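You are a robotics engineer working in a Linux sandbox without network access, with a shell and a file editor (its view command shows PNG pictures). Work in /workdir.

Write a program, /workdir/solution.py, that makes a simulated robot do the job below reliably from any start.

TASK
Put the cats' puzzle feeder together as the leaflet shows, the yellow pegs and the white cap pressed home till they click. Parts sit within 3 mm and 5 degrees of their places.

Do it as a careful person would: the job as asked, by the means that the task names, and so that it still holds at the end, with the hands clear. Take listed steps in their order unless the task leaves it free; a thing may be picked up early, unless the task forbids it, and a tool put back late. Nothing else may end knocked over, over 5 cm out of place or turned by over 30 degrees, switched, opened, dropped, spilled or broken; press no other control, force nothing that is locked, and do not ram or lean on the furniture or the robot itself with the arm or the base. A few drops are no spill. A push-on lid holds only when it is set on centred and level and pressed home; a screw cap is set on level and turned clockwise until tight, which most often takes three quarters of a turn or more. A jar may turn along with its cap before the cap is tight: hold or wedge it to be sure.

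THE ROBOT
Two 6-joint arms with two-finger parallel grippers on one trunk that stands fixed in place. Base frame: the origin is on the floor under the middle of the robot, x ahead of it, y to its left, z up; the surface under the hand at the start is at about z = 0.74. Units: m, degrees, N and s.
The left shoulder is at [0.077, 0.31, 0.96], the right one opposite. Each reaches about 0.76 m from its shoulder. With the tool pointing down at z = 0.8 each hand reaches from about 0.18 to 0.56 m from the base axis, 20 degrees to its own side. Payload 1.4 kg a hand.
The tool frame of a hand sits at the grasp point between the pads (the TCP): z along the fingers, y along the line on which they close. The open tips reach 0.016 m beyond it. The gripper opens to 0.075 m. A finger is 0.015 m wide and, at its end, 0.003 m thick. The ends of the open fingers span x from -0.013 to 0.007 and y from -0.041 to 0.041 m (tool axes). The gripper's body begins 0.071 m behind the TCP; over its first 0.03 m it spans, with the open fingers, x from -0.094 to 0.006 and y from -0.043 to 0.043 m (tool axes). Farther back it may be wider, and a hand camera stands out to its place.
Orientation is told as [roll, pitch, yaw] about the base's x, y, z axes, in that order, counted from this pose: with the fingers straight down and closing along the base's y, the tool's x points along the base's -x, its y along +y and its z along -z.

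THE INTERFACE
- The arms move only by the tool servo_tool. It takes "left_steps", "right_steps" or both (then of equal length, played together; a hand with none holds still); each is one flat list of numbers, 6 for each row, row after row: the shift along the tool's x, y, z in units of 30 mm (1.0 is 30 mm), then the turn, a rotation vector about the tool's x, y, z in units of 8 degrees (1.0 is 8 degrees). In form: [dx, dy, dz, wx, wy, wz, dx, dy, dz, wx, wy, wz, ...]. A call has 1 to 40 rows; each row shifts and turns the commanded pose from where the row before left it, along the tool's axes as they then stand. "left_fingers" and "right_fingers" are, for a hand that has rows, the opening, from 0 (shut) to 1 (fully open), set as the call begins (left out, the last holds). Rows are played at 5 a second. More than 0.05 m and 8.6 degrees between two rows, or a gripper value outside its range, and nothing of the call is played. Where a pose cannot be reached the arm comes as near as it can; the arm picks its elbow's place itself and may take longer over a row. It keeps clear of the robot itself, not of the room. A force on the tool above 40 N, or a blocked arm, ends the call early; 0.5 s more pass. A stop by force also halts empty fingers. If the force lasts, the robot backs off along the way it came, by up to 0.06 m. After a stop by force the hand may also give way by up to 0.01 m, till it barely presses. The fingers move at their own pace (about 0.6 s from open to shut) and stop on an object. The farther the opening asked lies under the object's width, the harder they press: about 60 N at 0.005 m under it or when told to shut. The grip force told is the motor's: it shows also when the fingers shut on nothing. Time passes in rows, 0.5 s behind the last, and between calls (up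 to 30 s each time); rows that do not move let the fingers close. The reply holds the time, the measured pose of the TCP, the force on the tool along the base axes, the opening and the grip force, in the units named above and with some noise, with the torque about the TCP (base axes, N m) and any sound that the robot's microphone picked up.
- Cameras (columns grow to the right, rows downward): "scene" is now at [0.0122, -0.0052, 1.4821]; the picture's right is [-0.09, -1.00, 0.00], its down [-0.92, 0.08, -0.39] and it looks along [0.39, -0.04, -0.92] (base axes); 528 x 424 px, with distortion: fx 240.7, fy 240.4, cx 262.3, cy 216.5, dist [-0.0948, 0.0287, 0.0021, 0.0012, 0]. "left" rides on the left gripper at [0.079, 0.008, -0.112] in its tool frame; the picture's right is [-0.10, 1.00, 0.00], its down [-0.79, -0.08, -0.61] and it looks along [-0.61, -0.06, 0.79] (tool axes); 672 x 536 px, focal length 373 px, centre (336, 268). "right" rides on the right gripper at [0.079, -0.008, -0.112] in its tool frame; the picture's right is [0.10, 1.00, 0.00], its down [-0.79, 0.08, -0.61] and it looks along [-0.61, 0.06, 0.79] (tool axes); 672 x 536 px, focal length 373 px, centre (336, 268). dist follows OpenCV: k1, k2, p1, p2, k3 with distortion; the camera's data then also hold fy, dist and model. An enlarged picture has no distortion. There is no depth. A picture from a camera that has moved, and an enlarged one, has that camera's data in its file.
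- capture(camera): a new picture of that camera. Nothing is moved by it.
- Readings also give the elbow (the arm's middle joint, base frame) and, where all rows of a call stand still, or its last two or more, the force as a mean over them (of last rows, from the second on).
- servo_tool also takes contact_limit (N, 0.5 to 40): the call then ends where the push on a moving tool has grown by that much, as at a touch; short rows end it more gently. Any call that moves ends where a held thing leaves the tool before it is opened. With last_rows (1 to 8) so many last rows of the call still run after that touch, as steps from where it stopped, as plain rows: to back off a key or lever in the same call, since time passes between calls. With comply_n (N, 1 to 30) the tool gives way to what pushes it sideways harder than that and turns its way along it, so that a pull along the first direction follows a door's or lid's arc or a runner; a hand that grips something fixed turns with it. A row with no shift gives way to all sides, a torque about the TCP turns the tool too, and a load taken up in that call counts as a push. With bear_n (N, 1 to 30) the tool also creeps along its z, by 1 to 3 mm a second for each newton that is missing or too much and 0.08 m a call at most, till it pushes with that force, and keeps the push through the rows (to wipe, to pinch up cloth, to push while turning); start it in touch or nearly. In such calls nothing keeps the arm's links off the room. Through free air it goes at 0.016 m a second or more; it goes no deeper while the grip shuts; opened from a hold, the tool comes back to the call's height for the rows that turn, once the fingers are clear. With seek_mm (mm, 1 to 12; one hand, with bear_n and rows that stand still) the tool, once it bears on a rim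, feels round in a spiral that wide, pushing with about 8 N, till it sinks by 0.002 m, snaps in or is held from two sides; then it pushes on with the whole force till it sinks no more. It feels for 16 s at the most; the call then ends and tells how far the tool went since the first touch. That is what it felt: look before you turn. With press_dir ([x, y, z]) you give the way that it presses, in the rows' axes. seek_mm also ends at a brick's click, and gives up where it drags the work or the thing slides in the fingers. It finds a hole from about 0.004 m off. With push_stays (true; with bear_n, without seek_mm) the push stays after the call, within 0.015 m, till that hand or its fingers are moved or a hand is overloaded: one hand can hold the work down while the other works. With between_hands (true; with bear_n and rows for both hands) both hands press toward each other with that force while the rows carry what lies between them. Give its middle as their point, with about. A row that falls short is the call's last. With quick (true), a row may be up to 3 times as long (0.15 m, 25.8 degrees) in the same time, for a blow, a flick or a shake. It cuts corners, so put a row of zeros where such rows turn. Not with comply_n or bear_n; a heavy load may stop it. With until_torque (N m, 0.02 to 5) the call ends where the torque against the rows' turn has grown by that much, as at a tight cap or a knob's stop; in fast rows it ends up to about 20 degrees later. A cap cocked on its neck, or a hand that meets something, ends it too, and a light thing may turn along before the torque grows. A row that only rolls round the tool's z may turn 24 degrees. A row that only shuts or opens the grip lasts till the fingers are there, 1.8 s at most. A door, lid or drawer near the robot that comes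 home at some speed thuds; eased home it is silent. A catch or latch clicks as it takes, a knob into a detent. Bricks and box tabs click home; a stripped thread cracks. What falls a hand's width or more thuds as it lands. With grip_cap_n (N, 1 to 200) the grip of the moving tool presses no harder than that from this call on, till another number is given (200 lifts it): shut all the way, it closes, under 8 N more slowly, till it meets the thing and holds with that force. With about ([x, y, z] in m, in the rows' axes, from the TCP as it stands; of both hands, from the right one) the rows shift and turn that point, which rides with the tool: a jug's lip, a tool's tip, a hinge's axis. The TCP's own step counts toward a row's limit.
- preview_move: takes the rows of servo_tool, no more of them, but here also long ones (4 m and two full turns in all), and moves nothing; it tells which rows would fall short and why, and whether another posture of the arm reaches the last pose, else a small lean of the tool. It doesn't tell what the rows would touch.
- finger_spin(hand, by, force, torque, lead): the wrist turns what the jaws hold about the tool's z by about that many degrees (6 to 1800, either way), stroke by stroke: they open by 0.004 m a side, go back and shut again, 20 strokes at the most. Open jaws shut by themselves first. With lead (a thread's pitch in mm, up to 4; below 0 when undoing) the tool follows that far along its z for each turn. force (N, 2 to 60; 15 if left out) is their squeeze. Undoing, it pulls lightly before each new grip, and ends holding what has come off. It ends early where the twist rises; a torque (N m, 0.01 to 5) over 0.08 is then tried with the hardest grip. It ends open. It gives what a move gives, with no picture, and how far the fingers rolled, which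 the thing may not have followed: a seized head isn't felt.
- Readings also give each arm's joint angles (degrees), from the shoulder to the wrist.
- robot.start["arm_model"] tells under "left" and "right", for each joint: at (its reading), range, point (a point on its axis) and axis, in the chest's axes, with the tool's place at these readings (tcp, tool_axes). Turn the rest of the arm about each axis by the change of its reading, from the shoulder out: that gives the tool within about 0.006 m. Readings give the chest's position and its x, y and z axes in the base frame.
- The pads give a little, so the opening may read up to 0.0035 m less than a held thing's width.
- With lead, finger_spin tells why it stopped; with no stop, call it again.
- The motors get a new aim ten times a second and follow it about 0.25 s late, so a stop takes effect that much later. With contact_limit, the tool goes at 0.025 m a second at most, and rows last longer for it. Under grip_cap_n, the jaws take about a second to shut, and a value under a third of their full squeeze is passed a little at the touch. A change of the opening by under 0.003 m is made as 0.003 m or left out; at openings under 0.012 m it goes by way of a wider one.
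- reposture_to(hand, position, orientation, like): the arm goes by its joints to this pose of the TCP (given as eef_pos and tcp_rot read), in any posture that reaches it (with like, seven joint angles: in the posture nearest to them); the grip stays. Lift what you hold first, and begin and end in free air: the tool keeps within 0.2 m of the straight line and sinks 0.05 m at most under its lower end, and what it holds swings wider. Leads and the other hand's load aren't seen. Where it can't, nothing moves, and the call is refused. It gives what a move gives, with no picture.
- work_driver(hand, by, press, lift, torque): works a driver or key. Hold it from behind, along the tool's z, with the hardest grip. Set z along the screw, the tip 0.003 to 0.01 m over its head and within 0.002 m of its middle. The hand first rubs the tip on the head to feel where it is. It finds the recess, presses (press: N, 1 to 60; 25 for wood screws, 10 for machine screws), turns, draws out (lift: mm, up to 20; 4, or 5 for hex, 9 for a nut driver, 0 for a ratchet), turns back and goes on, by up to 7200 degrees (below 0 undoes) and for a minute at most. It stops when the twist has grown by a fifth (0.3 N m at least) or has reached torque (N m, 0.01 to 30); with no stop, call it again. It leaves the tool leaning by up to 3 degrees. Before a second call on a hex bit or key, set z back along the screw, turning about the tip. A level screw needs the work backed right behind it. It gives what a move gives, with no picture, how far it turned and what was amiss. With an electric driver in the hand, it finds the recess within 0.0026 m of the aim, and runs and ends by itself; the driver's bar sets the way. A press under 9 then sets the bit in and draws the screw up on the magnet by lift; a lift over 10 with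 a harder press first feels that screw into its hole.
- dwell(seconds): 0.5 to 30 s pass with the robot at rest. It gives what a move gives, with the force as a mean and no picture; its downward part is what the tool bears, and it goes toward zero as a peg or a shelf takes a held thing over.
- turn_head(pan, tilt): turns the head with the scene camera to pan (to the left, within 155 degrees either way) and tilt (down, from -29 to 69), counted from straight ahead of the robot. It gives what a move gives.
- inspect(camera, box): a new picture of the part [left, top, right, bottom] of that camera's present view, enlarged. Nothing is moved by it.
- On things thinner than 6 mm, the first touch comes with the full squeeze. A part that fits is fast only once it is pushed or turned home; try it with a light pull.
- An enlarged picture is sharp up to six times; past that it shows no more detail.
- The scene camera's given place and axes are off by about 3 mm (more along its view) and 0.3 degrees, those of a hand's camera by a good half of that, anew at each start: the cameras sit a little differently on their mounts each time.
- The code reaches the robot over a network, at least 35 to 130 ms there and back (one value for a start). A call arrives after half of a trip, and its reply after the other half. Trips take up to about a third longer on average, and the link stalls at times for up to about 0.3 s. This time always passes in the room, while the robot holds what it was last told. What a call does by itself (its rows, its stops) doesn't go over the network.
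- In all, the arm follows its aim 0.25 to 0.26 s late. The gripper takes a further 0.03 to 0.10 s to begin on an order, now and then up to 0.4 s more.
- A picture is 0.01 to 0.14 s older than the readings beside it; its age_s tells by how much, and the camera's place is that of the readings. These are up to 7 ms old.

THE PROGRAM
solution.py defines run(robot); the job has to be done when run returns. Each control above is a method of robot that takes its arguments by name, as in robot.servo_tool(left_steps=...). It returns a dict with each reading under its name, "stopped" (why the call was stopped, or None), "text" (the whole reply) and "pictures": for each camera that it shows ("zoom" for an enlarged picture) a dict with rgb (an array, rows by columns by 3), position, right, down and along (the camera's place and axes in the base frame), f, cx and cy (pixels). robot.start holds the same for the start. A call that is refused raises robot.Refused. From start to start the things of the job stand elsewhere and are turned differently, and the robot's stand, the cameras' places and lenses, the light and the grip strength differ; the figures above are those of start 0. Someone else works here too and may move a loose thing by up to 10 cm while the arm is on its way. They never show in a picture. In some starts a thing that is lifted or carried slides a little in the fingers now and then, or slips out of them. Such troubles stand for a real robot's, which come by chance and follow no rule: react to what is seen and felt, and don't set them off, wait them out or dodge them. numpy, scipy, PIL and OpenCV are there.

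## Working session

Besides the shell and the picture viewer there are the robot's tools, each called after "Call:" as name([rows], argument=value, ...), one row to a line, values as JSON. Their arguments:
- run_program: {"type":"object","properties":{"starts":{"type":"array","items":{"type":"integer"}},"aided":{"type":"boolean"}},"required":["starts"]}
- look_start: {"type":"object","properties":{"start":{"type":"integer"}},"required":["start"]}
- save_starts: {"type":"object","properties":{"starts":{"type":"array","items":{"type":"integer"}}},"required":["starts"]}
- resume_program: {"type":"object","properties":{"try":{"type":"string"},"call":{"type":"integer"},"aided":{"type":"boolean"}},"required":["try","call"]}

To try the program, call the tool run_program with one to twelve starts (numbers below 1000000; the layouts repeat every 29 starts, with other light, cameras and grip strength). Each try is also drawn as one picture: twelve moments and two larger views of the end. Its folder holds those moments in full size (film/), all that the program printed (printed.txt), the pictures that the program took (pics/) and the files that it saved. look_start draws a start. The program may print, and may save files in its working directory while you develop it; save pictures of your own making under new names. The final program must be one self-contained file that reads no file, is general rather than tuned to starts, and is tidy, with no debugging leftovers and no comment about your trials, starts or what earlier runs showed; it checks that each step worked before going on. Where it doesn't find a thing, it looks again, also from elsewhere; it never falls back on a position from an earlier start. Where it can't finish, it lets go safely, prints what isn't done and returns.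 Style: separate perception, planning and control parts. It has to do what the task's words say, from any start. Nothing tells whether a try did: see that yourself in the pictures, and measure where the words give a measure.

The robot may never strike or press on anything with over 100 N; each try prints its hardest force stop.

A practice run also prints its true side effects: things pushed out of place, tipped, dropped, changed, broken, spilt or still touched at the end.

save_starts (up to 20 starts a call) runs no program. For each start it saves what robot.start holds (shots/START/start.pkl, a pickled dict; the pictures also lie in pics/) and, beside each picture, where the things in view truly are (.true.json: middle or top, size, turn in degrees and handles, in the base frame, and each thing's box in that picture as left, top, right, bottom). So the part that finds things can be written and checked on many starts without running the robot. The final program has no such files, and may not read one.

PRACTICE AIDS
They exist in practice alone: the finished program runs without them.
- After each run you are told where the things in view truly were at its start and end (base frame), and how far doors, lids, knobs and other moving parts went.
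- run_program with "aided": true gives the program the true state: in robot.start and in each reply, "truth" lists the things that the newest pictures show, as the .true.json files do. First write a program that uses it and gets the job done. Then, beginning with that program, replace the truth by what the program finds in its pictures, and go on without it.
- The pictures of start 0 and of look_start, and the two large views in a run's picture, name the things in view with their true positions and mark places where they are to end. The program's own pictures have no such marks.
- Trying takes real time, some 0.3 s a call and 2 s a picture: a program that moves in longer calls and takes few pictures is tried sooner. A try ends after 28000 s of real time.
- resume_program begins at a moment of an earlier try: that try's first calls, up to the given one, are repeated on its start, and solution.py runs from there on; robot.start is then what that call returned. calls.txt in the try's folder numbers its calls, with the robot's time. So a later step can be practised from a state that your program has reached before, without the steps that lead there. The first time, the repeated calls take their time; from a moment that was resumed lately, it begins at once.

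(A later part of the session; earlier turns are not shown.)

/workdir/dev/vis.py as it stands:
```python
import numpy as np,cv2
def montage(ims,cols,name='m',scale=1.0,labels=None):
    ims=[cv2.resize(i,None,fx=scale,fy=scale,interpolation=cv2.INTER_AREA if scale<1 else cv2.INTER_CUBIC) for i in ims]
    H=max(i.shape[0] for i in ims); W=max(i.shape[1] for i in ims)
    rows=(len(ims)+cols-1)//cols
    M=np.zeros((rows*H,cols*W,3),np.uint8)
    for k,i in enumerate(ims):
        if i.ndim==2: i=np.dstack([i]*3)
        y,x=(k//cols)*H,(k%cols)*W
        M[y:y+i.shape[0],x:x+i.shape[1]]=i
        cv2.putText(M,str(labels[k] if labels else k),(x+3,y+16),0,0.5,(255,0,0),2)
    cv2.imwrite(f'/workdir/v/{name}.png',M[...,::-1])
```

```bash
cd /workdir && sed -n 300,545p src/g_planning.py
```

```text
        tools = turned_about(tools, bites, rot(Z, skew))
        upper = part.skin()[part.skin()[:, 2] > part.position[2]]
        keep = posture_merit(self.models[side], tools) > NO_WAY / 2
        grips, tools = grips[keep], tools[keep]
        merits = grips.merit - 3 * tools[:, 2, 1] ** 2 - abs(skew) / 25 - 6 * np.mean(self.relief.above(upper) < -0.004)
        gaps = np.array([self.finger_gap(tools, grips.width, sign) for sign in (1, -1)])
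        spare = gaps.sum(0)
        merits -= (1.4 * np.sum(ramp(gaps, 0.011, -0.005) ** 2, 0) + ramp(spare, 0.012, 0.004)) * (1 + abs(skew) / 20)
        places = gaps - np.minimum(spare / 3, 0.0035)
        places = np.minimum(places, np.maximum(0.007, 0.009 - places[::-1]))
        openings, scoops = grips.width + places.sum(0), np.minimum(places[0], 0) - np.minimum(places[1], 0)
        merits[(spare < 0.004) | (gaps.min(0) < -0.0055) | (openings > OPEN)] = NO_WAY
        centred = shifted(tools, (places[0] - places[1])[:, None] / 2 * tools[:, :3, 1])
        merits += posture_merit(self.models[side], centred, load=0.15)
        best = {}
        for k in np.argsort(-merits)[:np.sum(merits > NO_WAY / 2)]:
            if grips.family[k] in best and best[grips.family[k]].merit >= merits[k]:
                continue
            merit = merits[k] + room_merit(self.relief.body_room(centred[k], openings[k]), 0.015)
            way = inverse(part.pose) @ shifted(tools[k], np.outer([0, 0.008, 0.016, 0.03], way_in(tools[k])))
            if (merit > best.get(grips.family[k], Move()).merit + 1e-6 and merit > NO_WAY / 2
                    and not touches(self.kind, way, hand_points(grips.width[k] + 0.009 + abs(skew) / 3000)).any()):
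                best[grips.family[k]] = Pick(merit, side, centred[k], part, grips[k], openings[k], scoops[k])
        return list(best.values())

    def seating(self, side, held, width):
        """How a hand seats the part that it holds (given in the tool's frame)."""
        tools = self.seat.pose @ pose(rot(Z, range(0, 360, self.kind.period or 10))) @ inverse(held.pose)
        merits = posture_merit(self.models[side], tools, self.kind.depth + 0.04, 0.9 if self.kind.clicks else 0.4)
        tools, merits = tools[merits > NO_WAY / 2], merits[merits > NO_WAY / 2]
        merits += room_merit(self.relief.room(tools, paired(TIP_POINTS, width + RELEASE), 0.002), 0.003)
        merits += room_merit(self.relief.body_room(tools, width + RELEASE), 0.015)
        entry = self.seat.entry
        sights = entry + np.linspace(0.15, 0.7, 20)[:, None] * (apply(tools, LENS) - entry)[:, None]
        merits -= 0.6 * (self.relief.above(sights, 0.004).min(-1, initial=1) < 0)
        return best_of(Seating, side, merits - NO_WAY ** 2 * (angle_between(held.pose[:3, 2], -Z) > 42), tools)

    def seating_merit(self, side, grip):
        if (side, grip.family) not in self.seating_merits:
            seating = self.seating(side, Part(self.kind, inverse(grip.tool)), grip.width) if grip.seats else Move()
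            self.seating_merits[side, grip.family] = seating.merit
        return self.seating_merits[side, grip.family]

    def seating_grips(self, side):
        """The grips with which a hand seats the part well; their merit is that of seating it."""
        grips = GRIPS[self.kind][GRIPS[self.kind].seats].copy()
        grips.merit += [self.seating_merit(side, grip) for grip in grips]
        return grips[grips.merit > max(grips.merit.max() - 0.25, NO_WAY / 2)]

    def handover(self, side, held, width):
        """How a hand passes the part that it holds to the other hand."""
        taker = other_side(side)
        grips = self.seating_grips(taker)
        giver = KDTree(np.vstack([hand_points(width), hand_points(width + RELEASE)]))
        takings = []
        for grip in grips:
            tool, points = held.pose @ grip.tool, hand_points(grip.width + RELEASE)
            space = giver.query(apply(backed(tool, np.array([[0], [0.03]])), points), distance_upper_bound=0.012)[0].min()
            if space > 0.005 and not touches(self.kind, grip.tool, hand_points(grip.width + 0.009)):
                takings.append(Pick(grip.merit - 0.8 * ramp(space, 0.012, 0.005), taker, tool, held, grip,
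                                    min(grip.width + RELEASE, OPEN)))
        tilt, spin, lean = np.array(list(itertools.product(range(-15, 76, 15), range(-105, 106, 15), range(0, 76, 15)))).T
        offers = np.concatenate([pose(rot(X, -lean * SIDE[side]) @ facing(side, np.array(point), tilt, spin), point)
                                 for point in self.MEETINGS]) @ pose(position=-held.position)
        merits = self.meeting_merit(side, offers, width)
        offers, merits = offers[merits > NO_WAY / 2], merits[merits > NO_WAY / 2]
        best = Handover()
        for taking in sorted(takings, key=by_merit, reverse=True)[:24]:
            totals = merits + taking.merit - self.handover_cost
            hopeful = totals > best.merit
            totals[hopeful] += self.meeting_merit(taker, offers[hopeful] @ taking.tool, taking.opening)
            if totals.max(initial=NO_WAY) > max(best.merit, NO_WAY / 2):
                best = Handover(totals.max(), side, offers[np.argmax(totals)], taking)
        return best

    def meeting_merit(self, side, tools, width):
        """Rates a hand's poses for a handover: within easy reach, low, and with its wrist on its own side."""
        margin = np.minimum(solve_arm(tools, side)[1], solve_arm(backed(tools, 0.06), side)[1])
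        outward = apply(tools, (-0.04, 0, -0.17))[:, 1] * SIDE[side]
        merits = np.where((margin > 9) & (outward > 0.04) & (tools[:, 2, 2] < 0), 0.0, NO_WAY)
        fit = merits == 0
        merits[fit] = (room_merit(self.relief.room(tools[fit], hand_points(width)[::7], 0.02) - 0.02, 0.02)
                       - 0.5 * ramp(margin[fit], 25, 9) ** 2 - 0.3 * ramp(outward[fit], 0.12, 0.04)
                       - 2 * (tools[fit, 2, 3] - 0.85))
        return merits

    def free_spots(self, side):
        """Clear places on the table, and how well they suit the hand that is to pick the part up again."""
        server = max(SIDE, key=lambda s: self.seating_grips(s).merit.max(initial=NO_WAY))
        fetcher = other_side(server) if self.kind is PEG else server
        spots = np.array(list(itertools.product(np.arange(0.27, 0.55, 0.025), np.arange(-0.5, 0.51, 0.025), [TABLE])))
        inland = [cv2.pointPolygonTest(np.float32(self.scene.table[:, :2]), spot[:2], True) for spot in spots.tolist()]
        merits = (-4 * np.abs(reach_to(fetcher, spots) - 0.33) - 8 * np.maximum(reach_to(side, spots) - 0.45, 0)
                  - 0.5 * ramp(np.array(inland), 0.13, 0.07) - 0.4 * (self.relief.above(spots, 0.08) < -0.002))
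        merits[(np.array(inland) < 0.06) | (self.relief.above(spots, round(self.kind.radius + 0.02, 2)) < -0.002)] = NO_WAY
        best = np.argsort(-merits)[:6]
        return spots[best], merits[best]

    def put_down(self, side, held, width):
        """How a hand sets the part down where, and turned so that, it is easier to take."""
        yaw, tilt, roll = np.array(list(itertools.product(ALL_ROUND, range(-35, 51, 5), (-15, 0, 15)))).T
        turns = pose(rot(Z, yaw) @ rot(Y, -tilt) @ rot(X, roll) @ DOWN)
        rests = rest_merit(self.kind, turns @ held.pose) - np.abs(roll) / 50 - self.PUT_DOWN_COST
        turns, rests = turns[rests > NO_WAY / 2], rests[rests > NO_WAY / 2]
        feet = apply(turns, held.position)
        feet[:, 2] = apply(turns, held.skin())[..., 2].min(-1, initial=1)
        spots, spot_merits = self.free_spots(side)
        tools = shifted(turns, spots[:, None] - feet).reshape(-1, 4, 4)
        merits = np.add.outer(spot_merits, rests).ravel() + posture_merit(self.models[side], tools, load=0.1)
        tools, merits = tools[merits > NO_WAY / 2], merits[merits > NO_WAY / 2]
        merits += room_merit(self.relief.room(tools, paired(TIP_POINTS, width + RELEASE)) + 0.001, 0.002)
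        merits += room_merit(self.relief.body_room(tools, width + RELEASE), 0.012)
        return best_of(PutDown, side, merits, tools)

    def onward(self, side, held, width):
        """The best next move with the part in a hand."""
        best = self.seating(side, held, width)
        if best.merit < -self.handover_cost and self.kind not in (CUP, CAP):
            best = max(best, self.handover(side, held, width), key=by_merit)
        if best.merit < -self.PUT_DOWN_COST:
            best = max(best, self.put_down(side, held, width), key=by_merit)
        return best


def reach_to(side, points):
    return np.linalg.norm((points - shoulder(side))[..., :2], axis=-1)


def choose_pick(planners, failed):
    """The planner and the pick that promise the best way to the seat; picks like those that failed count less."""
    best, best_merit = (None, Pick()), NO_WAY / 2
    for skews in ([0], [-20, 20]):
        options = [(planner, pick) for planner in planners for side in SIDE for skew in skews
                   for pick in planner.picks(side, skew)]
        for (_, pick), tool in itertools.product(options, failed):
            distance, angle = gap(pick.tool, tool)
            pick.merit -= 0.8 * ramp(distance + angle / 1000, 0.06, 0.0)
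        options.sort(key=lambda option: -option[1].merit)
        routes = [(Planner.seating, 0, [o for o in options if o[1].grip.seats]),
                  (Planner.handover, planners[0].handover_cost, [o for o in options if o[1].grip.gives][:10]),
                  (Planner.put_down, Planner.PUT_DOWN_COST, options[:40])]
        for onward, cost, fitting in routes:
            for planner, pick in fitting:
                if pick.merit - cost > best_merit + 0.2:
                    held = Part(planner.kind, inverse(pick.grip.tool))
                    merit = pick.merit + onward(planner, pick.side, held, pick.grip.width).merit
                    if VERBOSE: print('   ', onward.__name__, pick.side, pick.grip.family, round(pick.merit, 2), round(merit, 2))  #dbg
                    if merit > best_merit:
                        best, best_merit = (planner, pick), merit
        if best_merit > -4:
            break
    return best


# ======================================================================================================================
# Planning: the order of work, and drawing the board near
# ======================================================================================================================

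# Which hand usually seats each kind, and how far from its shoulder it does so with ease.
SERVERS = {CUP: ("left", 0.54), LID: ("left", 0.54), TUNNEL: ("right", 0.50), PEG: ("left", 0.50),
           SPINNER: ("right", 0.51), CAP: ("right", 0.51)}

BOARD_DRAG = 0.125  # the radius at which the board's friction acts against turning


def next_seat(scene):
    """Of the leaflet's first unfinished step, the seat that is farthest away; None once all is done."""
    due = [seat for seat in SEATS if seat not in scene.seated]
    return max((seat for seat in due if seat.kind is due[0].kind), default=None,
               key=lambda seat: reach_to(SERVERS[seat.kind][0], seat.within(scene.board).position))


def remoteness(boards, seated):
    """By how much the farthest empty seats lie beyond easy reach, for poses of the board."""
    beyond = [reach_to(SERVERS[seat.kind][0], apply(boards, seat.position)) - SERVERS[seat.kind][1]
              for seat in SEATS if seat not in seated]
    return 0.015 * np.log(np.sum(np.exp(np.array(beyond) / 0.015), 0) / 2)


def board_handles(seated):
    """Where the board can be pinched: by the axle, or by the walls round empty wells.

    Gives the middle, the width, the ways in which the fingers can close, and how far they may be tilted.
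    """
    handles = [((*AXLE, 0.046), 0.008, ALL_ROUND, 40)] if is_free(AXLE, seated) else []
    if all(is_free(well, seated) for well in WELLS):
        handles += [((x, 0.0893, 0.023), 0.0213, (0, 180), 20) for x, _ in WELLS]
        handles += [((x, 0.055, 0.023), width, (90, 270), 20)
                    for x, width in ((-0.1318, 0.0363), (-0.045, 0.0426), (0.045, 0.0426), (0.1318, 0.0363))]
    return handles


def trailed(board, handle, shifts, steps=12):
    """The board's poses while it is drawn along each shift by a handle that lets it swivel."""
    boards = [np.broadcast_to(board, (len(shifts), 4, 4))]
    for _ in range(steps):
        point = apply(boards[-1], handle)
        lever = (point - boards[-1][:, :3, 3]) * (1, 1, 0)
        swivel = np.cross(lever, shifts / steps) / (BOARD_DRAG ** 2 + np.sum(lever ** 2, -1, keepdims=True))
        boards.append(shifted(turned_about(boards[-1], point, turn(swivel)), shifts / steps))
    return np.stack(boards, 1)


@dataclass(eq=False)
class Drag(Move):
    """Pinching the board, and the motions that draw it near."""
    width: float = 0.0
    motions: np.ndarray = None


def plan_drag(scene, models):
    """The drag that brings the empty seats best within reach without the board's meeting anything."""
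    relief = Relief.of(scene)
    beside_board = [part.skin() for part in scene.loose if part.position[2] < TABLE + BOARD_TOP + 0.005
                    or np.any(np.abs(apply(inverse(scene.board), part.position)[:2]) > BOARD_HALF)]
    ground = Relief(scene.trays + scene.walls, beside_board)
    outline = surface_points([BOARD_PIECE * (1, 1, 0) + (0, 0, 1e-5) * (BOARD_PIECE > 0)], 0.012)
    outline = outline[np.any(np.abs(outline[:, :2]) > BOARD_HALF - 0.004, 1)]
    shifts = np.array(list(itertools.product(np.arange(-0.24, 0.061, 0.015), np.arange(-0.18, 0.181, 0.015), [0])))
    front = scene.table[:, 0].min()
    best = Drag()
    for middle, width, spins, steepest in board_handles(scene.seated):
        boards = trailed(scene.board, np.array(middle), shifts)
        swept = apply(boards[:, 2::2], outline)
        merits = (-25 * np.maximum(remoteness(boards[:, -1], scene.seated), -0.01) - np.linalg.norm(shifts, axis=1)
                  - 0.5 * (ground.above(swept[:, -1], 0.026).min(-1) < -0.002))
        merits[(ground.above(swept, 0.008).min((1, 2)) < -0.002) | (swept[:, -1, :, 0].min(-1) < front + 0.02)] = NO_WAY
        chosen = np.argsort(-merits)[:40]
        motions, merits = boards[chosen] @ inverse(scene.board), merits[chosen]
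        spin, tilt = np.array(list(itertools.product(spins, range(-20, steepest + 1, 10)))).T
        tools = scene.board @ backed(pose(rot(Z, spin) @ rot(Y, -tilt) @ DOWN, middle), 0.009)
        for side in SIDE:
            starts = (posture_merit(models[side], tools, load=0.15) - np.abs(tilt) / steepest * 0.3
                      + room_merit(relief.body_room(tools, width + RELEASE), 0.01))
            for k in np.argsort(-starts)[:min(6, np.sum(starts > NO_WAY / 2))]:
                ends = motions[:, -1] @ tools[k]
                totals = (merits + 0.4 * (starts[k] + posture_merit(models[side], ends, load=0.15))
                          + room_merit(ground.body_room(ends, width + RELEASE), 0.01))
                if totals.max() > max(best.merit, NO_WAY / 4):
                    best = Drag(totals.max(), side, tools[k], width, motions[np.argmax(totals)])
    return best
```

```bash
cd /workdir && cat src/h_control.py
```

```text
# ======================================================================================================================
# Control: the head and the arms
# ======================================================================================================================

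class Setback(Exception):
    """A step didn't work."""


class Head:
    """The scene camera."""
    TILT = 57
    FIELD = box_corners((0.19, -0.66, TABLE), (SHELVES, 0.66, TABLE + 0.06))

    def __init__(self, robot):
        self.robot, self.pan, self.tiles, self.correction = robot, None, [], np.eye(4)

    def turn_to(self, pan):
        """Turns the head, and lays out the tiles that cover the table in its picture."""
        self.robot.turn_head(pan=pan, tilt=self.TILT)
        picture = self.robot.capture(camera="scene")["pictures"]["scene"]
        lens = np.array([[picture["f"], 0, picture["cx"]], [0, picture.get("fy", picture["f"]), picture["cy"]], Z])
        pixels = cv2.projectPoints(apply(inverse(camera_pose(picture)), self.FIELD), np.zeros(3), np.zeros(3), lens,
                                   np.array(picture.get("dist", np.zeros(5))))[0][:, 0]
        size = np.array(picture["rgb"].shape[1::-1])
        low, step = np.maximum(pixels.min(0), 2), (np.minimum(pixels.max(0), size - 2) - np.maximum(pixels.min(0), 2)) / (4, 2)
        self.tiles = [np.int32([*(low + step * cell - 2), *(low + step * cell + step + 2)]).tolist()
                      for cell in itertools.product(range(4), range(2))]
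        self.pan = pan

    def overview(self, pan=0):
        if pan != self.pan:
            self.turn_to(pan)
        picture = stitch([self.robot.inspect(camera="scene", box=box)["pictures"]["zoom"] for box in self.tiles])
        camera = camera_pose(picture) @ self.correction
        wood = plan_view(View.of(picture, camera), TABLE)[25:140, 50:-50]
        return View.of(picture, camera, white_balance(wood.reshape(-1, 3)))


class Arm:
    """One arm. It is moved by the true poses of its tool, and looks through its hand's camera."""

    def __init__(self, robot, side):
        self.robot, self.side, self.model = robot, side, ArmModel(side)
        self.take_in(robot.start)
        picture = robot.start["pictures"][side]
        self.given_mount = self.mount = inverse(self.read) @ camera_pose(picture)
        self.lens, self.gains = View.of(picture, self.mount), np.ones(3)
        self.held = None  # the part in the fingers, in the tool's frame

    def take_in(self, reply):
        roll, pitch, yaw = reply[self.side + "_tcp_rot"]
        self.read = pose(rot(Z, yaw) @ rot(Y, pitch) @ rot(X, roll) @ DOWN, reply[self.side + "_eef_pos"])
        self.width = reply[self.side + "_grip_width"]

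    @property
    def tool(self):
        return self.model.true(self.read)

    @property
    def eye(self):
        return (self.tool @ self.mount)[:3, 3]

    @property
    def load(self):
        """The held part, in the base frame."""
        return self.held.within(self.tool)

    def play(self, poses, width=None, **options):
        """Moves the tool by the steps between read poses. Returns the robot's reply."""
        steps = inverse(poses[:-1]) @ poses[1:]
        rows = np.c_[steps[:, :3, 3] / 0.03, np.degrees(rotvec_of(steps[:, :3, :3])) / 8]
        if width is not None:
            options[self.side + "_fingers"] = float(np.clip(width / OPEN, 0, 1))
        for first in range(0, len(rows), 40):
            reply = self.robot.servo_tool(**{self.side + "_steps": rows[first:first + 40].ravel().tolist()}, **options)
            self.take_in(reply)
            if reply["stopped"]:
                raise Setback(f"the {self.side} arm was stopped: {reply['stopped']}")
        if self.held and self.width < 0.0015:
            raise Setback(f"the {self.held.kind.name} slipped out")
        return reply

    def stay(self, rows, width=None, **options):
        return self.play(np.array([self.read] * (rows + 1)), width, **options)

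    def go(self, goal, step=0.02, width=None):
        """Moves in a straight line."""
        self.play(blend(self.read, self.model.read(goal), step), width)

    def shift(self, offset, step=0.01):
        self.go(shifted(self.tool, offset), step)

    def rise(self, height, direction=Z):
        """Draws back by that much. After a push, the first of the way only takes the load off."""
        goal = shifted(self.tool, height * direction)
        for _ in range(3):
            if (goal - self.tool)[:3, 3] @ direction > 0.01:
                self.go(goal, 0.012)

    def close_in(self, offset):
        """A step down that makes up for most of a small error aside; all of it would overshoot."""
        self.shift(offset * (0.7, 0.7, 1), 0.007)

    def swing(self, goal, width=None):
        self.play(joint_way(self.side, self.read, self.model.read(goal)), width)

    def travel(self, goal, relief, width=None):
        """Goes up as far as needed, across, and down to the goal."""
        points = hand_points(max(self.width, width or 0))[::2]
        if self.held:
            points = np.vstack([points, self.held.skin()[::5]])
        level = clear_level(self.model, self.tool, goal, relief, points)
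        if level > self.tool[2, 3] + 0.004:
            self.shift((level - self.tool[2, 3]) * Z, 0.03)
        self.swing(raised(goal, max(level - goal[2, 3], 0)), width)
        if level > goal[2, 3] + 0.004:
            self.go(goal, 0.03)

    @property
    def parking(self):
        """The pose beside the table in which the arm is out of the way and out of the head's view."""
        return self.model.true(forward(np.array([70 * SIDE[self.side], 0, 95, 75, 0, 0]), self.side))

    def grip(self, width):
        """Shuts the fingers on something of about that width."""
        self.stay(3, 0.0)
        if not -0.0045 < self.width - width < 0.004 or self.width < 0.0015:
            raise Setback(f"the {self.side} fingers shut to {self.width:.4f} m instead of {width:.4f} m")

    def let_go(self):
        self.held = None
        self.stay(2, self.width + RELEASE)

    def press(self, force, rows):
        """Bears straight down with that force. Tells whether something clicked."""
        return "snap" in self.stay(rows, bear_n=force, press_dir=(-self.tool[2, :3]).tolist())["text"]

    def look(self, point=None, radius=0.0):
        """A picture, enlarged round a point if one is given, and the pixels in it that the hand hides."""
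        if point is None:
            picture = self.robot.capture(camera=self.side)["pictures"][self.side]
        else:
            point = apply(inverse(self.tool), point)
            half = np.clip(radius * self.lens.scale(point), 50, 260) * np.array([1.25, 1])
            middle = np.clip(self.lens.project(point), half, self.lens.size - half)
            box = np.int32([*(middle - half), *(middle + half)]).tolist()
            picture = self.robot.inspect(camera=self.side, box=box)["pictures"]["zoom"]
        self.read = camera_pose(picture) @ inverse(self.given_mount)
        view = View.of(picture, self.tool @ self.mount, self.gains)
        return view, hand_mask(view, self.tool, self.width + 0.0015 * bool(self.held))

    def calibrate_camera(self):
        """Finds the camera's colour cast and its true place on the hand, by looking at the fingers over the table."""
        for y in (0.27, 0.33, 0.21):
            self.swing(pose(rot(Z, 20 * SIDE[self.side]) @ rot(Y, -5) @ DOWN, (0.22, y * SIDE[self.side], 0.93)), OPEN)
            view, _ = self.look()
            gains = white_balance(view.rgb[:200, 150:520].reshape(-1, 3))
            self.gains = self.gains * gains
            offset = find_fingers(replace(view, rgb=view.rgb * np.float32(gains), camera=self.mount), self.width)
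            if offset is not None:
                self.mount = shifted(self.mount, -offset)
                return

    def find_board(self, scene, board, slack):
        """Looks at the board near where it is expected, and learns from it how far off the arm is.

        slack scales how far the board itself may be from there. Returns the board's pose.
        """
        view, hidden = self.look()
        parts = [p for p in scene.loose if view.local(p.position)[2] > 0.05] + ([self.load] if self.held else [])
        hidden |= view.cover([piece for part in parts for piece in part.pieces()], 5)
        tool, origin = self.tool, board[:3, 3]
        spread = self.model.spread(self.read, origin) + spread_of((0.002 * slack, 0.002 * slack, 0.0004), (0.1, 0.1, 0.5 * slack))
        seen, remaining, share = spot_board(view, board, scene.seated, hidden, spread)
        surprise = twist_between(board, seen)
        if share < 0.45:
            raise Setback(f"the {self.side} hand doesn't see the board where it was")
        if surprise @ np.linalg.solve(spread, surprise) < 40:
            self.model.learn(self.read, board, seen, spread, remaining)
        return self.tool @ inverse(tool) @ seen

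    def find_part(self, part, spread):
        """Looks for a part near where it is expected."""
        view, hidden = self.look(part.position, part.kind.radius + 0.03)
        seen = spot_part(view, part, hidden, spread)
        if seen.score < 0.5:
            raise Setback(f"the {self.side} hand doesn't see the {part.kind.name} where it was")
        return seen

    def check_part(self, part, spread, cover=()):
        """Measures a part that has just been seen or placed; cover is what else hides it."""
        view, hidden = self.look(part.position, part.kind.radius + 0.012)
        return polish(view, part, hidden | view.cover(cover, 12), spread, (0.005, 0.003, 0.002, 0.001, 0.0006))

    def check_held(self, slack):
        """Measures how the held part sits in the fingers."""
        view, hidden = self.look(self.load.position, self.held.kind.radius + 0.012)
        self.held = spot_held(view, self.tool, self.held, hidden, slack)


# ======================================================================================================================
# Control: the steps of the job
# ======================================================================================================================

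LOOKING_HEIGHT = 0.045  # from how far above its grip a hand first looks at a thing


def pick_up(arm, pick, relief):
    """Takes a loose part. If it lies otherwise than planned for, returns its pose and leaves it."""
    part = pick.part
    arm.travel(raised(pick.tool, LOOKING_HEIGHT), relief, pick.opening)
    seen = arm.find_part(part, spread_of((0.008, 0.008, 0.003), 6))
    if np.linalg.norm(seen.position - part.position) > 0.018:
        return pose(seen.pose[:3, :3], (*seen.position[:2], part.position[2]))
    if turn_apart(part.kind, seen.pose, part.pose) > 14:
        return pose(seen.pose[:3, :3], part.position)
    goal = motion_onto(part, seen) @ pick.tool
    up, aside = way_in(goal), -pick.scoop * goal[:3, 1]
    arm.go(shifted(goal, 0.024 * up + aside))
    closer = arm.check_part(seen, spread_of((0.003, 0.003, 0.002), 2))
    if closer.score < 0.35:
        raise Setback(f"the {part.kind.name} has moved")
    goal = shifted(goal, closer.position - seen.position)
    arm.close_in(goal[:3, 3] + 0.010 * up + aside - arm.tool[:3, 3])
    arm.shift(goal[:3, 3] - 0.001 * up - arm.tool[:3, 3], 0.005)
    arm.grip(pick.grip.width)
    arm.held = gripped(closer, arm.tool, pick.grip)
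    arm.rise(0.045)
    arm.check_held(1.5)
    return None


def put_down(arm, move, relief):
    arm.travel(raised(move.tool, 0.03), relief)
    arm.go(raised(move.tool, 0.002), 0.01)
    arm.press(2, 3)
    arm.let_go()
    arm.rise(0.05, way_in(arm.tool))


def hand_over(giver, taker, move, relief):
    """Passes the held part on. Each hand comes in from its own side."""
    taking = move.taking
    waiting = backed(move.tool @ taking.tool, 0.045)
    giver.travel(shifted(move.tool, 0.07 * SIDE[giver.side] * Y), relief)
    taker.travel(shifted(waiting, 0.06 * SIDE[taker.side] * Y), relief, taking.opening)
    giver.go(move.tool)
    giver.check_held(1)
    taker.go(backed(giver.load.pose @ taking.grip.tool, 0.05))
    offered = giver.load
    seen = taker.find_part(offered, spread_of(0.007, 3))
    goal = motion_onto(offered, seen) @ offered.pose @ taking.grip.tool
    taker.go(backed(goal, 0.024))
    fingers = [apply(motion_onto(offered, seen) @ giver.tool, piece) for piece in hand_pieces(giver.width)]
    closer = taker.check_part(seen, spread_of(0.003, 2), fingers)
    goal = shifted(goal, closer.position - seen.position)
    for distance in (0.008, 0):
        taker.go(backed(goal, distance), 0.008)
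    held = gripped(closer, taker.tool, taking.grip)
    taker.grip(taking.grip.width)
    taker.held = held
    giver.let_go()
    giver.go(backed(giver.tool, 0.05), 0.015)
    giver.shift(0.08 * SIDE[giver.side] * Y, 0.03)
    giver.travel(giver.parking, relief)
    taker.check_held(1.5)


class Insertion:
    """Brings a held part to its seat: it lands it, sees whether it is over its opening, and only then presses."""
    ATTEMPTS = 8

    def __init__(self, arm, planner, seat):
        self.arm, self.planner, self.scene, self.seat, self.kind = arm, planner, planner.scene, seat, seat.kind
        self.board, self.bias = self.scene.board, np.zeros(3)

    @property
    def goal(self):
        return self.seat.within(self.board)

    def measure(self, slack):
        if self.seat.sunk > 0:
            self.arm.held.sunk = min(self.goal.entry[2] - self.arm.load.foot[2], self.seat.sunk)
        self.arm.check_held(slack)
        self.board = self.arm.find_board(self.scene, self.board, slack)
        if gap(self.board, self.scene.board)[0] > 0.02:
            raise Setback("the board has moved")

    def hover(self):
        """Brings the part high over its seat. Tells whether it still sits in the fingers as it did."""
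        arm, before = self.arm, self.arm.held
        move = self.planner.seating(arm.side, arm.held, arm.width)
        if not move:
            raise Setback(f"the {self.kind.name} can't be seated as it is held")
        arm.travel(raised(move.tool, self.kind.depth + 0.048), self.planner.relief)
        self.measure(1)
        return turn_apart(self.kind, before.pose, arm.held.pose) < 10

    def land(self):
        """Comes down in one steady descent, till the part touches or is in."""
        arm = self.arm
        arm.go(shifted(motion_onto(arm.load, self.goal) @ arm.tool, (self.kind.depth + 0.017) * Z + self.bias), 0.015)
        self.measure(0.5)
        for height in (0.007, -0.002):
            arm.close_in(self.goal.entry + self.bias + height * Z - arm.load.foot)
        arm.press(4, 3 if self.kind.clicks else 5)
        self.measure(0.5)

    def press_home(self):
        """Tells whether the part went all the way."""
        if self.kind.clicks:
            return self.arm.press(30, 8)
        self.arm.press(8, 4 + int(self.kind.depth / 0.003))
        self.measure(0.5)
        return self.arm.load.foot[2] - self.goal.foot[2] < max(0.0035, self.kind.depth - 0.014)

    def carry_out(self):
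        arm = self.arm
        for _ in range(self.ATTEMPTS):
            if not self.hover():
                continue
            self.land()
            foot, entry = arm.load.foot, self.goal.entry
            miss = landing_miss(foot, entry, arm.eye)
            log('landed', self.kind.name, 'foot-entry', foot - entry, 'miss', miss, 'tilt', angle_between(arm.load.pose[:3, 2], self.board[:3, 2]))  #dbg
            promising = foot[2] < entry[2] - 0.003 or min(np.linalg.norm([miss[:2], (foot - entry)[:2]], axis=1)) < self.kind.capture + 0.0005
            if promising and self.press_home():
                return self.finish()
            self.bias -= 0.6 * miss * min(1, 0.003 / np.linalg.norm(miss))
            arm.rise(0.04 + entry[2] - arm.load.foot[2])
        raise Setback(f"the {self.kind.name} doesn't go in")

    def finish(self):
        """Lets go, and checks that the part sits in its place."""
        arm = self.arm
        arm.let_go()
        arm.rise(0.045)
        self.scene.seated.append(self.seat)
        self.board = arm.find_board(self.scene, self.board, 1)
        seen = arm.check_part(self.goal, spread_of(0.003, 3))
        log('finish', self.kind.name, seen.position - self.goal.position, turn_apart(self.kind, seen.pose, self.goal.pose), seen.score)  #dbg
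        if not self.kind.clicks and (seen.score < 0.4 or np.linalg.norm(seen.position - self.goal.position) > 0.005):
            self.scene.seated.remove(self.seat)
            raise Setback(f"the {self.kind.name} doesn't sit right")


def drag_board(arm, drag, scene):
    relief = Relief.of(scene)
    arm.travel(raised(drag.tool, 0.055), relief, drag.width + RELEASE)
    board = arm.find_board(scene, scene.board, 1)
    if gap(board, scene.board)[0] > 0.02:
        raise Setback("the board has moved")
    goal = board @ inverse(scene.board) @ drag.tool
    arm.go(raised(goal, 0.02))
    for height in (0.009, 0):
        arm.close_in((raised(goal, height) - arm.tool)[:3, 3])
    arm.grip(drag.width)
    arm.play(arm.model.read(drag.motions @ arm.tool))
    arm.let_go()
    arm.rise(0.05)
    scene.board = drag.motions[-1] @ scene.board


# ======================================================================================================================
# Control: the job
# ======================================================================================================================

class Job:
    """Looks at the table, does the next thing that is due, and looks again."""
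    TRIES = 9  # for each seat
    DRAGS = 4

    def __init__(self, robot):
        self.robot, self.head = robot, Head(robot)
        self.arms = {side: Arm(robot, side) for side in SIDE}
        self.models = {side: arm.model for side, arm in self.arms.items()}
        self.scene, self.drags, self.failed_picks = None, 0, []

    @property
    def seated(self):
        return self.scene.seated if self.scene else []

    def prepare(self):
        """Gets the arms out of the view, and calibrates the cameras and the arms on the board."""
        for arm in self.arms.values():
            arm.calibrate_camera()
            arm.swing(arm.parking)
        for pan in (0, 15, -15):
            view = self.head.overview(pan)
            board = find_board(view, [], view.cover([]))
            if board is not None:
                self.head.correction = level_camera(view, board)
                break
        self.look_round()
        relief = Relief.of(self.scene)
        for arm in self.arms.values():
            for spin, tilt in ((0, 10), (-50, 5), (50, 5), (0, 35)):
                tool = vantage(arm.model, relief, apply(self.scene.board, BOARD_TOP * Z), 0.15, spin, tilt)
                if tool is not None:
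                    arm.travel(tool, relief)
                    with suppress(Setback):
                        arm.find_board(self.scene, self.scene.board, 0.2)
            arm.travel(arm.parking, relief)

    def look_round(self):
        for pan in (0, 15, -15):
            scene = survey(self.head.overview(pan), self.seated)
            if scene:
                self.scene = scene
                return
        raise Setback("the board isn't to be seen")

    def advance(self, seat):
        """Draws the board near if that is due; else takes a part to the seat, or to where that is easier from."""
        if self.drags < self.DRAGS and remoteness(self.scene.board, self.seated) > 0.025:
            drag = plan_drag(self.scene, self.models)
            if drag and remoteness(drag.motions[-1] @ self.scene.board, self.seated) < remoteness(self.scene.board, self.seated) - 0.02:
                self.drags += 1
                return drag_board(self.arms[drag.side], drag, self.scene)
        planner, arm = self.fetch(seat)
        self.scene.loose.remove(planner.part)
        move = planner.onward(arm.side, arm.held, arm.width)
        if isinstance(move, Handover) and move:
            giver, arm = arm, self.arms[move.taking.side]
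            hand_over(giver, arm, move, planner.relief)
            move = planner.seating(arm.side, arm.held, arm.width)
        if not move:
            raise Setback(f"there is no way on with the {seat.kind.name}")
        if isinstance(move, PutDown):
            return put_down(arm, move, planner.relief)
        return Insertion(arm, planner, seat).carry_out()

    def fetch(self, seat):
        """Picks up the part that has the best way to the seat. Returns its planner and the arm."""
        for _ in range(3):
            planners = [Planner(self.scene, part, seat, self.models) for part in self.scene.loose if part.kind is seat.kind]
            if not planners:
                raise Setback(f"no {seat.kind.name} is to be seen")
            planner, pick = choose_pick(planners, self.failed_picks)
            if not pick:
                raise Setback(f"no {seat.kind.name} can be reached")
            self.park(other_side(pick.side))
            self.failed_picks.append(pick.tool)
            otherwise = pick_up(self.arms[pick.side], pick, Relief.of(self.scene))
            self.failed_picks.pop()
            if otherwise is None:
                return planner, self.arms[pick.side]
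            planner.part.pose = otherwise
        raise Setback(f"it isn't clear how the {seat.kind.name} lies")

    def park(self, side):
        arm = self.arms[side]
        if gap(arm.tool, arm.parking)[0] > 0.05:
            arm.travel(arm.parking, Relief.of(self.scene))

    def recover(self, seat):
        """After a setback, sets down whatever the hands hold and gets them clear."""
        for arm in sorted(self.arms.values(), key=lambda a: a.held is not None):
            with suppress(Setback, self.robot.Refused):
                if arm.held and arm.width > 0.0015:
                    arm.rise(0.05)
                    planner = Planner(self.scene, arm.load, seat, self.models)
                    move = planner.put_down(arm.side, arm.held, arm.width)
                    if move:
                        put_down(arm, move, planner.relief)
            with suppress(Setback, self.robot.Refused):
                if gap(arm.tool, arm.parking)[0] > 0.05:
                    arm.let_go()
                    arm.rise(0.04, way_in(arm.tool))
                    self.park(arm.side)

    def carry_out(self):
        self.prepare()
        tries = Counter()
        while (seat := next_seat(self.scene)) and tries[seat] < self.TRIES:
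            tries[seat] += 1
            try:
                self.advance(seat)
                for side in SIDE:
                    self.park(side)
            except (Setback, self.robot.Refused) as trouble:
                print("Setback:", trouble)
                self.recover(seat)
            self.look_round()


def run(robot):
    job = Job(robot)
    try:
        job.carry_out()
    except (Setback, robot.Refused) as trouble:
        print("Stopped:", trouble)
    missing = Counter(seat.kind.name for seat in SEATS if seat not in job.seated)
    print("Not seated: " + ", ".join(f"{count} x {name}" for name, count in missing.items()) if missing else
          "The feeder is put together.")
```

```bash
cd /workdir && cat dev/dbg.py dev/s1.py dev/lk.py dev/build.py
```

```text
# ---- development only: logging wrappers
_F=open('log.txt','w'); _N=[0]; _T0=time.time(); _CALL=[0]; _SIM=[0]
def _fmt(x):
    if isinstance(x,np.ndarray): return '['+' '.join(f'{v*1000:.1f}' for v in x.ravel())+']'
    if isinstance(x,(float,np.floating)): return f'{x:.2f}'
    return str(x)
def log(*a): _F.write(f'{_CALL[0]} '+' '.join(_fmt(x) for x in a)+'\n'); _F.flush()
def _tw(a,b):
    t=twist_between(a,b); return '['+' '.join(f'{v*1000:.1f}' for v in t[:3])+' | '+' '.join(f'{v*57.3:.1f}' for v in t[3:])+']'
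def _save(tag,view,**kw):
    _N[0]+=1; name=f'L{_CALL[0]:04d}_{tag}'
    jpg=cv2.imencode('.jpg',np.uint8(np.clip(view.rgb*170,0,255)),[1,95,cv2.IMWRITE_JPEG_SAMPLING_FACTOR,cv2.IMWRITE_JPEG_SAMPLING_FACTOR_444])[1]
    def pk(v):
        if isinstance(v,Part): return ('part',v.kind.name,v.pose,v.score,v.sunk)
        if isinstance(v,np.ndarray) and v.dtype==bool: return ('mask',cv2.imencode('.png',np.uint8(v))[1])
        return v
    pickle.dump(dict(jpg=jpg,camera=view.camera,f=view.f,centre=view.centre,**{k:pk(v) for k,v in kw.items()}),open(name+'.pkl','wb'))
def _wrap(name,after):
    f=globals()[name]
    def g(*a,**k):
        r=f(*a,**k); after(r,*a,**k); return r
    globals()[name]=g
def _a(r,view,board,seated,hidden,spread):
    _save('board',view,board=board,seated=[SEATS.index(s) for s in seated],hidden=hidden,spread=spread,seen=r[0]); log('  board',_tw(board,r[0]),'share',r[2])
_wrap('spot_board',_a)
def _a(r,view,part,hidden,spread): _save('part',view,part=part,hidden=hidden,spread=spread,seen=r); log('  part',part.kind.name,r.position-part.position,'turn',turn_apart(part.kind,part.pose,r.pose),'score',r.score)
_wrap('spot_part',_a)
def _a(r,view,tool,held,hidden,slack): _save('held',view,tool=tool,held=held,hidden=hidden,slack=slack,seen=r.within(tool)); log('  held',held.kind.name,_tw(held.pose,r.pose),'score',r.score)
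_wrap('spot_held',_a)
def _a(r,view,width): _save('fingers',view,width=width); log('  fingers',r)
_wrap('find_fingers',_a)
def _a(r,view,seated):
    _save('survey',view,seated=[SEATS.index(s) for s in seated],scene=r and (r.board,[(p.kind.name,p.pose) for p in r.loose],r.trays,r.walls,r.table))
    log('SURVEY',f'real {time.time()-_T0:.0f} cpu {time.process_time():.0f} sim {_SIM[0]:.0f}',*(['none'] if r is None else [r.board[:2,3],heading(r.board[:3,0]),'seated',len(r.seated),'loose',len(r.loose),'trays',len(r.trays)]))
_wrap('survey',_a)
def _desc(side,T):
    q,m=solve_arm(T,side); return f"{side} r{reach_to(side,T[:3,3]):.2f} tilt{angle_between(T[:3,2],-Z):.0f} spin{q[5]:.0f} lean{q[4]:.0f} m{m:.0f}"
def _a(r,*a):
    p=r[1]
    if p: log('PICK',p.part.kind.name,p.part.position,'t',p.part.tilt,'merit',p.merit,_desc(p.side,p.tool),p.grip.family,f'w{p.grip.width*1000:.0f}+{(p.opening-p.grip.width)*1000:.0f} scoop{p.scoop*1000:.0f}')
_wrap('choose_pick',_a)
def _a(r,*a):
    if r: log('DRAG',_desc(r.side,r.tool),r.width*1000,(r.motions[-1]@a[0].board)[:2,3],heading((r.motions[-1]@a[0].board)[:3,0]))
_wrap('plan_drag',_a)
def _method(cls,name,after):
    f=getattr(cls,name)
    def g(*a,**k):
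        r=f(*a,**k); after(r,*a,**k); return r
    setattr(cls,name,g)
def _a(r,*a):
    if r: log('ONWARD',type(r).__name__,r.merit,_desc(r.side,r.tool),*([_desc(r.taking.side,r.tool@r.taking.tool)] if isinstance(r,Handover) else [r.tool[:3,3]]))
_method(Planner,'onward',_a)
def _check(s,part,spread,cover=()):
    global polish
    old=polish
    def g(view,part,hidden,spread,reaches):
        r=old(view,part,hidden,spread,reaches); _save('check',view,part=part,hidden=hidden,spread=spread,seen=r); log('  check',part.kind.name,r.position-part.position,'turn',turn_apart(part.kind,part.pose,r.pose),'score',r.score); return r
    polish=g
    try: return _oldcheck(s,part,spread,cover)
    finally: polish=old
_oldcheck=Arm.check_part; Arm.check_part=_check
_method(Arm,'go',lambda r,s,goal,*a,**k: log('    go',s.side[0],_tw(goal,s.tool),'w',s.width*1000) if len(a) and a[0]<.0081 or gap(goal,s.tool)[0]>.012 else None)
_method(Arm,'let_go',lambda r,s: log('  let go z',s.tool[2,3]*1000-740))
_method(Arm,'grip',lambda r,s,w: log('  grip',s.width*1000))
_method(Arm,'press',lambda r,s,f,n: log('  press',f,n,r,'z',s.tool[2,3]*1000-740))
class _Robot:
    def __init__(s,r): s.r=r; s.start=r.start; s.Refused=r.Refused
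    def __getattr__(s,n):
        def g(**k):
            r=getattr(s.r,n)(**k); _CALL[0]+=1; _SIM[0]=r.get('time',_SIM[0])
            if n=='servo_tool':
                extra=[l[:160] for l in r['text'].split('\n') if l and not l.startswith(('left_','right_','chest','head','time')) and 'joints allow' not in l]
                if extra or r['stopped']: log('    !',extra,r['stopped'])
            return r
        return g
_method(Setback,'__init__',lambda r,s,*a: log('SETBACK',*a))
_run=run
def run(robot):
    try: _run(_Robot(robot))
    except Exception: traceback.print_exc(file=sys.stdout); log(traceback.format_exc())
    log('END',f'real {time.time()-_T0:.0f} cpu {time.process_time():.0f} sim {_SIM[0]:.0f}')
from lk import *
PL={k:[np.unique(ConvexHull(p).equations.round(7),axis=0) for p in k.pieces] for k in KINDS}
def shading(view,part,hidden):
    mask=cv2.erode(np.uint8(view.cover(part.pieces())&~hidden),np.ones((5,5)))
    pixels=np.argwhere(mask)[:,::-1]; pixels=pixels[::len(pixels)//400+1]
    if len(pixels)<20: return 0
    eye=apply(inverse(part.pose),view.eye)
    rays=np.c_[(pixels-view.centre)/view.f,np.ones(len(pixels))]@view.camera[:3,:3].T@part.pose[:3,:3]
    near=np.full(len(rays),np.inf); up=np.zeros(len(rays))
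    for pl in PL[part.kind]:
        sl=rays@pl[:,:3].T; t=-(pl[:,:3]@eye+pl[:,3])/sl
        en=np.where(sl<0,t,-np.inf); k=en.argmax(1); e=en.max(1)
        hit=(e<np.where(sl>0,t,np.inf).min(1))&(e<near)
        near[hit]=e[hit]; up[hit]=(pl[k,:3]@part.pose[2,:3])[hit]
    b=np.log(view.rgb[pixels[:,1],pixels[:,0]].max(1)+.02)
    (a,s),(_,c)=np.cov(up*.4,b)
    return s/np.sqrt((a+.002)*(c+.002))
def mirror(view,part):
    s=unit(part.position-view.eye); z=part.pose[:3,2]; z2=z-2*(z@s)*s
    return Part(part.kind,turned_about(part.pose,part.position,turn_onto(z,z2)))
if __name__=='__main__':
  for run in ('014_start3','014_start1','014_start4','014_start7'):
    for f in files(run,'part'):
        d=rd(f); p=d['seen']
        if p.kind not in (LID,TUNNEL): continue
        s=f"{run} {f[-13:-9]} {p.kind.name} tilt {p.tilt:.0f} score {p.score:.2f} shade {shading(d['view'],p,d['hidden']):.2f}"
        if p.kind is LID:
            m=polish(d['view'],mirror(d['view'],p),d['hidden'],spread_of(.008,6),(.006,.004,.003,.002,.001)); s+=f" | mirror tilt {m.tilt:.0f} score {m.score:.2f} shade {shading(d['view'],m,d['hidden']):.2f}"
        print(s)
    for f in (files(run,'survey')[0],files(run,'survey')[-1] if run!='014_start1' else rd(run,381)['file']):
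        d=rd(f); v=d['view']; h=v.cover([])
        for p in scene_from(d).loose:
            if p.kind is LID:
                m=polish(v,mirror(v,p),h,spread_of(.004,6),(.004,.003,.002,.001))
                print(' survey',p.position.round(3),f"tilt {p.tilt:.0f} shade {shading(v,p,h):.2f} | mirror tilt {m.tilt:.0f} score {m.score:.2f} shade {shading(v,m,h):.2f}")
            if p.kind is TUNNEL: print(' survey tunnel',f"tilt {p.tilt:.0f} shade {shading(v,p,h):.2f}")
from lib import *
from vis import *
import glob,sys,os
K={k.name:k for k in KINDS}
def rd(run,n=None):
    f=run if n is None else sorted(glob.glob(f'/workdir/runs/{run}*/L{n:04d}_*.pkl'))[0]
    d=pickle.load(open(f,'rb')); d['tag']=f.split('_')[-1][:-4]; d['file']=f
    d['view']=View(np.float32(cv2.imdecode(d['jpg'],1))/170,d['camera'],d['f'],d['centre'])
    for k,v in list(d.items()):
        if isinstance(v,tuple) and isinstance(v[0],str): d[k]=Part(K[v[1]],*v[2:]) if v[0]=='part' else cv2.imdecode(v[1],0)>0
    if 'seated' in d: d['seated']=[SEATS[i] for i in d['seated']]
    return d
def files(run,tag='*'): return sorted(glob.glob(f'/workdir/runs/{run}*/L*_{tag}.pkl'))
def dots(v,edges,hidden=None,tol=.0006):
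    im=np.uint8(np.clip(v.rgb*255,0,255))
    if hidden is not None: im[hidden^(cv2.erode(np.uint8(hidden),np.ones((3,3)))>0)]=(255,0,255)
    for e in edges:
        if not len(e.points): continue
        t=max(.9,tol*v.scale(e.points.mean(0)))
        for p,d,w in zip(v.project(e.points),e.offsets,e.weights):
            cv2.circle(im,tuple(np.int32(np.rint(p*4))),7,(0,255,0) if w>.5 and abs(d)<t else (255,0,0) if w>.5 else (0,0,255),-1,shift=2)
    return im
def scene_from(d):
    B,parts,trays,walls,table=d['scene']; return Scene(B,d['seated'],[Part(K[n],p) for n,p in parts],trays,walls,table)
def show(d):
    v=d['view']
    if d['tag']=='board': return dots(v,board_edges(v,d['seen'],d['seated'],.0008,d['hidden']),d['hidden'])
    if d['tag']=='survey':
        im=np.uint8(np.clip(v.rgb*255,0,255))
        if d['scene']:
            sc=scene_from(d)
            for pcs in [[p] for p in sc.supports()]+[p.pieces() for p in sc.loose]:
                for p in v.project(silhouette(v,pcs,5)[0]): cv2.circle(im,tuple(np.int32(np.clip(p,-9,9999))),1,(255,0,0),-1)
        return im[:,200:-200]
    if d['tag']=='fingers': return dots(v,[])
    return dots(v,part_edges(v,d['seen'],.0006,d['hidden']),d['hidden'])
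if __name__=='__main__':
    a=[x for x in sys.argv[1:] if '=' not in x]; o=dict(x.split('=') for x in sys.argv[1:] if '=' in x)
    ims=[];lab=[];run=None
    for x in a:
        if '_' in x: run=x+'/../'+x if 0 else x; continue
        ims.append(show(rd(glob.glob(f'/workdir/runs/{run}/L{int(x):04d}_*.pkl')[0]))); lab.append(run[4:].replace('start','')+':'+x)
    montage(ims,int(o.get('c',3)),scale=float(o.get('s',.85)),labels=lab)
import sys,glob
final='--final' in sys.argv
extra=[a for a in sys.argv[1:] if not a.startswith('--')]
files=sorted(glob.glob('/workdir/src/*.py'))
txt=''.join(open(f).read() for f in files)
if final: txt=''.join(l for l in txt.splitlines(True) if not l.rstrip().endswith('#dbg')).rstrip()+'\n'
open('/workdir/dev/lib.py','w').write(txt)
if '--lib' not in sys.argv:
    open('/workdir/solution.py','w').write(txt+''.join('\n'+open(f).read() for f in extra))
```

```bash
cd /workdir && cp -r src src_bak_ctx6 && cat dev/y1.py; ls runs/002_start0/pics; cat dev/vis.py; cat runs/019_start7/printed.txt | head -40
```

```text
def run(robot):
    r=robot.dwell(seconds=0.5)
    side='left' if r['left_grip_width']<0.025 and r['left_eef_pos'][2]<.86 else 'right'
    def rd(r):
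        roll,pitch,yaw=r[side+'_tcp_rot']; return pose(rot(Z, yaw) @ rot(Y, pitch) @ rot(X, roll) @ DOWN, r[side + "_eef_pos"])
    T=rd(r); print(side,T[:3,3],r[side+'_tcp_rot'],r[side+'_force'])
    def pr(tag,r):
        t=twist_between(T,rd(r))
        print(tag,'t',r['time'],(t[:3]*1000).round(1),np.degrees(t[3:]).round(1),r[side+'_force'],r[side+'_grip_width'],[l[:200] for l in r['text'].split('\n') if not l.startswith(('left','right','chest','head','time'))])
    def ease(): pr('ease',robot.servo_tool(**{side+'_steps':[*(-T[2,:3]*.12),0,0,0]*3},contact_limit=.5))
    ease()
    r=robot.servo_tool(**{side+'_steps':[0]*6*5},bear_n=8,press_dir=(-T[2,:3]).tolist()); pr('bear',r)
    ease()
    r=robot.servo_tool(**{side+'_steps':[0]*6*20},bear_n=30,press_dir=(-T[2,:3]).tolist()); pr('bear',r)
    ease()
    pr('open',robot.servo_tool(**{side+'_steps':[0]*6*2,side+'_fingers':.4}))
    for i in range(4):
        r=robot.servo_tool(**{side+'_steps':[*(T[2,:3]/3),0,0,0]}); pr('step',r)
000_left.json
000_left.png
000_right.json
000_right.png
000_scene.json
000_scene.png
001_zoom.json
001_zoom.png
002_zoom.json
002_zoom.png
003_zoom.json
003_zoom.png
004_zoom.json
004_zoom.png
006_zoom.json
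006_zoom.png
import numpy as np,cv2
def montage(ims,cols,name='m',scale=1.0,labels=None):
    ims=[cv2.resize(i,None,fx=scale,fy=scale,interpolation=cv2.INTER_AREA if scale<1 else cv2.INTER_CUBIC) for i in ims]
    H=max(i.shape[0] for i in ims); W=max(i.shape[1] for i in ims)
    rows=(len(ims)+cols-1)//cols
    M=np.zeros((rows*H,cols*W,3),np.uint8)
    for k,i in enumerate(ims):
        if i.ndim==2: i=np.dstack([i]*3)
        y,x=(k//cols)*H,(k%cols)*W
        M[y:y+i.shape[0],x:x+i.shape[1]]=i
        cv2.putText(M,str(labels[k] if labels else k),(x+3,y+16),0,0.5,(255,0,0),2)
    cv2.imwrite(f'/workdir/v/{name}.png',M[...,::-1])
left [0.3816 0.0165 0.8209] [-1.4, -9.8, -48.4] [-0.8, 0.1, 3.1]
ease t 897.1 [-0.3 -0.4  0.7] [-0.   0.  -0.1] [-0.2, 0.2, -0.6] 0.0138 ["stopped in row 2 (left hand): the force on the tool changed by as much as was asked; the commanded pose now lies on the row's line, as far along as the tool got"]
bear t 898.7 [-0.4 -0.4 -1.7] [-0.1 -0.1 -0.1] [-1.2, 0.4, 5.5] 0.0138 []
ease t 899.6 [-0.4 -0.4  0.1] [-0.   0.  -0.1] [-1.0, 0.0, -0.1] 0.0138 ["stopped in row 2 (left hand): the force on the tool changed by as much as was asked; the commanded pose now lies on the row's line, as far along as the tool got"]
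bear t 904.2 [ -0.8  -1.1 -13.4] [-0.1 -0.1  0. ] [-4.6, 4.9, 27.9] 0.0138 ['heard: snap']
ease t 905.1 [-3.7  1.5 -9.8] [0.3 0.4 0.1] [0.2, -0.7, 1.5] 0.0138 ["stopped in row 2 (left hand): the force on the tool changed by as much as was asked; the commanded pose now lies on the row's line, as far along as the tool got"]
open t 906.7 [-1.8 -0.6 -9.9] [-0.1  0.   0.1] [-1.6, 1.1, 0.7] 0.0297 []
step t 907.5 [-2.3  0.2 -6.9] [0.2 0.3 0.1] [0.6, -0.2, -1.2] 0.0297 []
step t 908.3 [-2.4  0.8  3. ] [0.  0.1 0.2] [3.3, -3.5, -2.0] 0.0297 []
step t 909.1 [-2.4  0.4 13.7] [0.1 0.2 0.1] [-1.3, 1.1, -1.1] 0.0297 []
step t 909.9 [-2.4  0.3 22.5] [0.2 0.3 0.1] [-3.8, 2.9, 0.0] 0.0297 []
```

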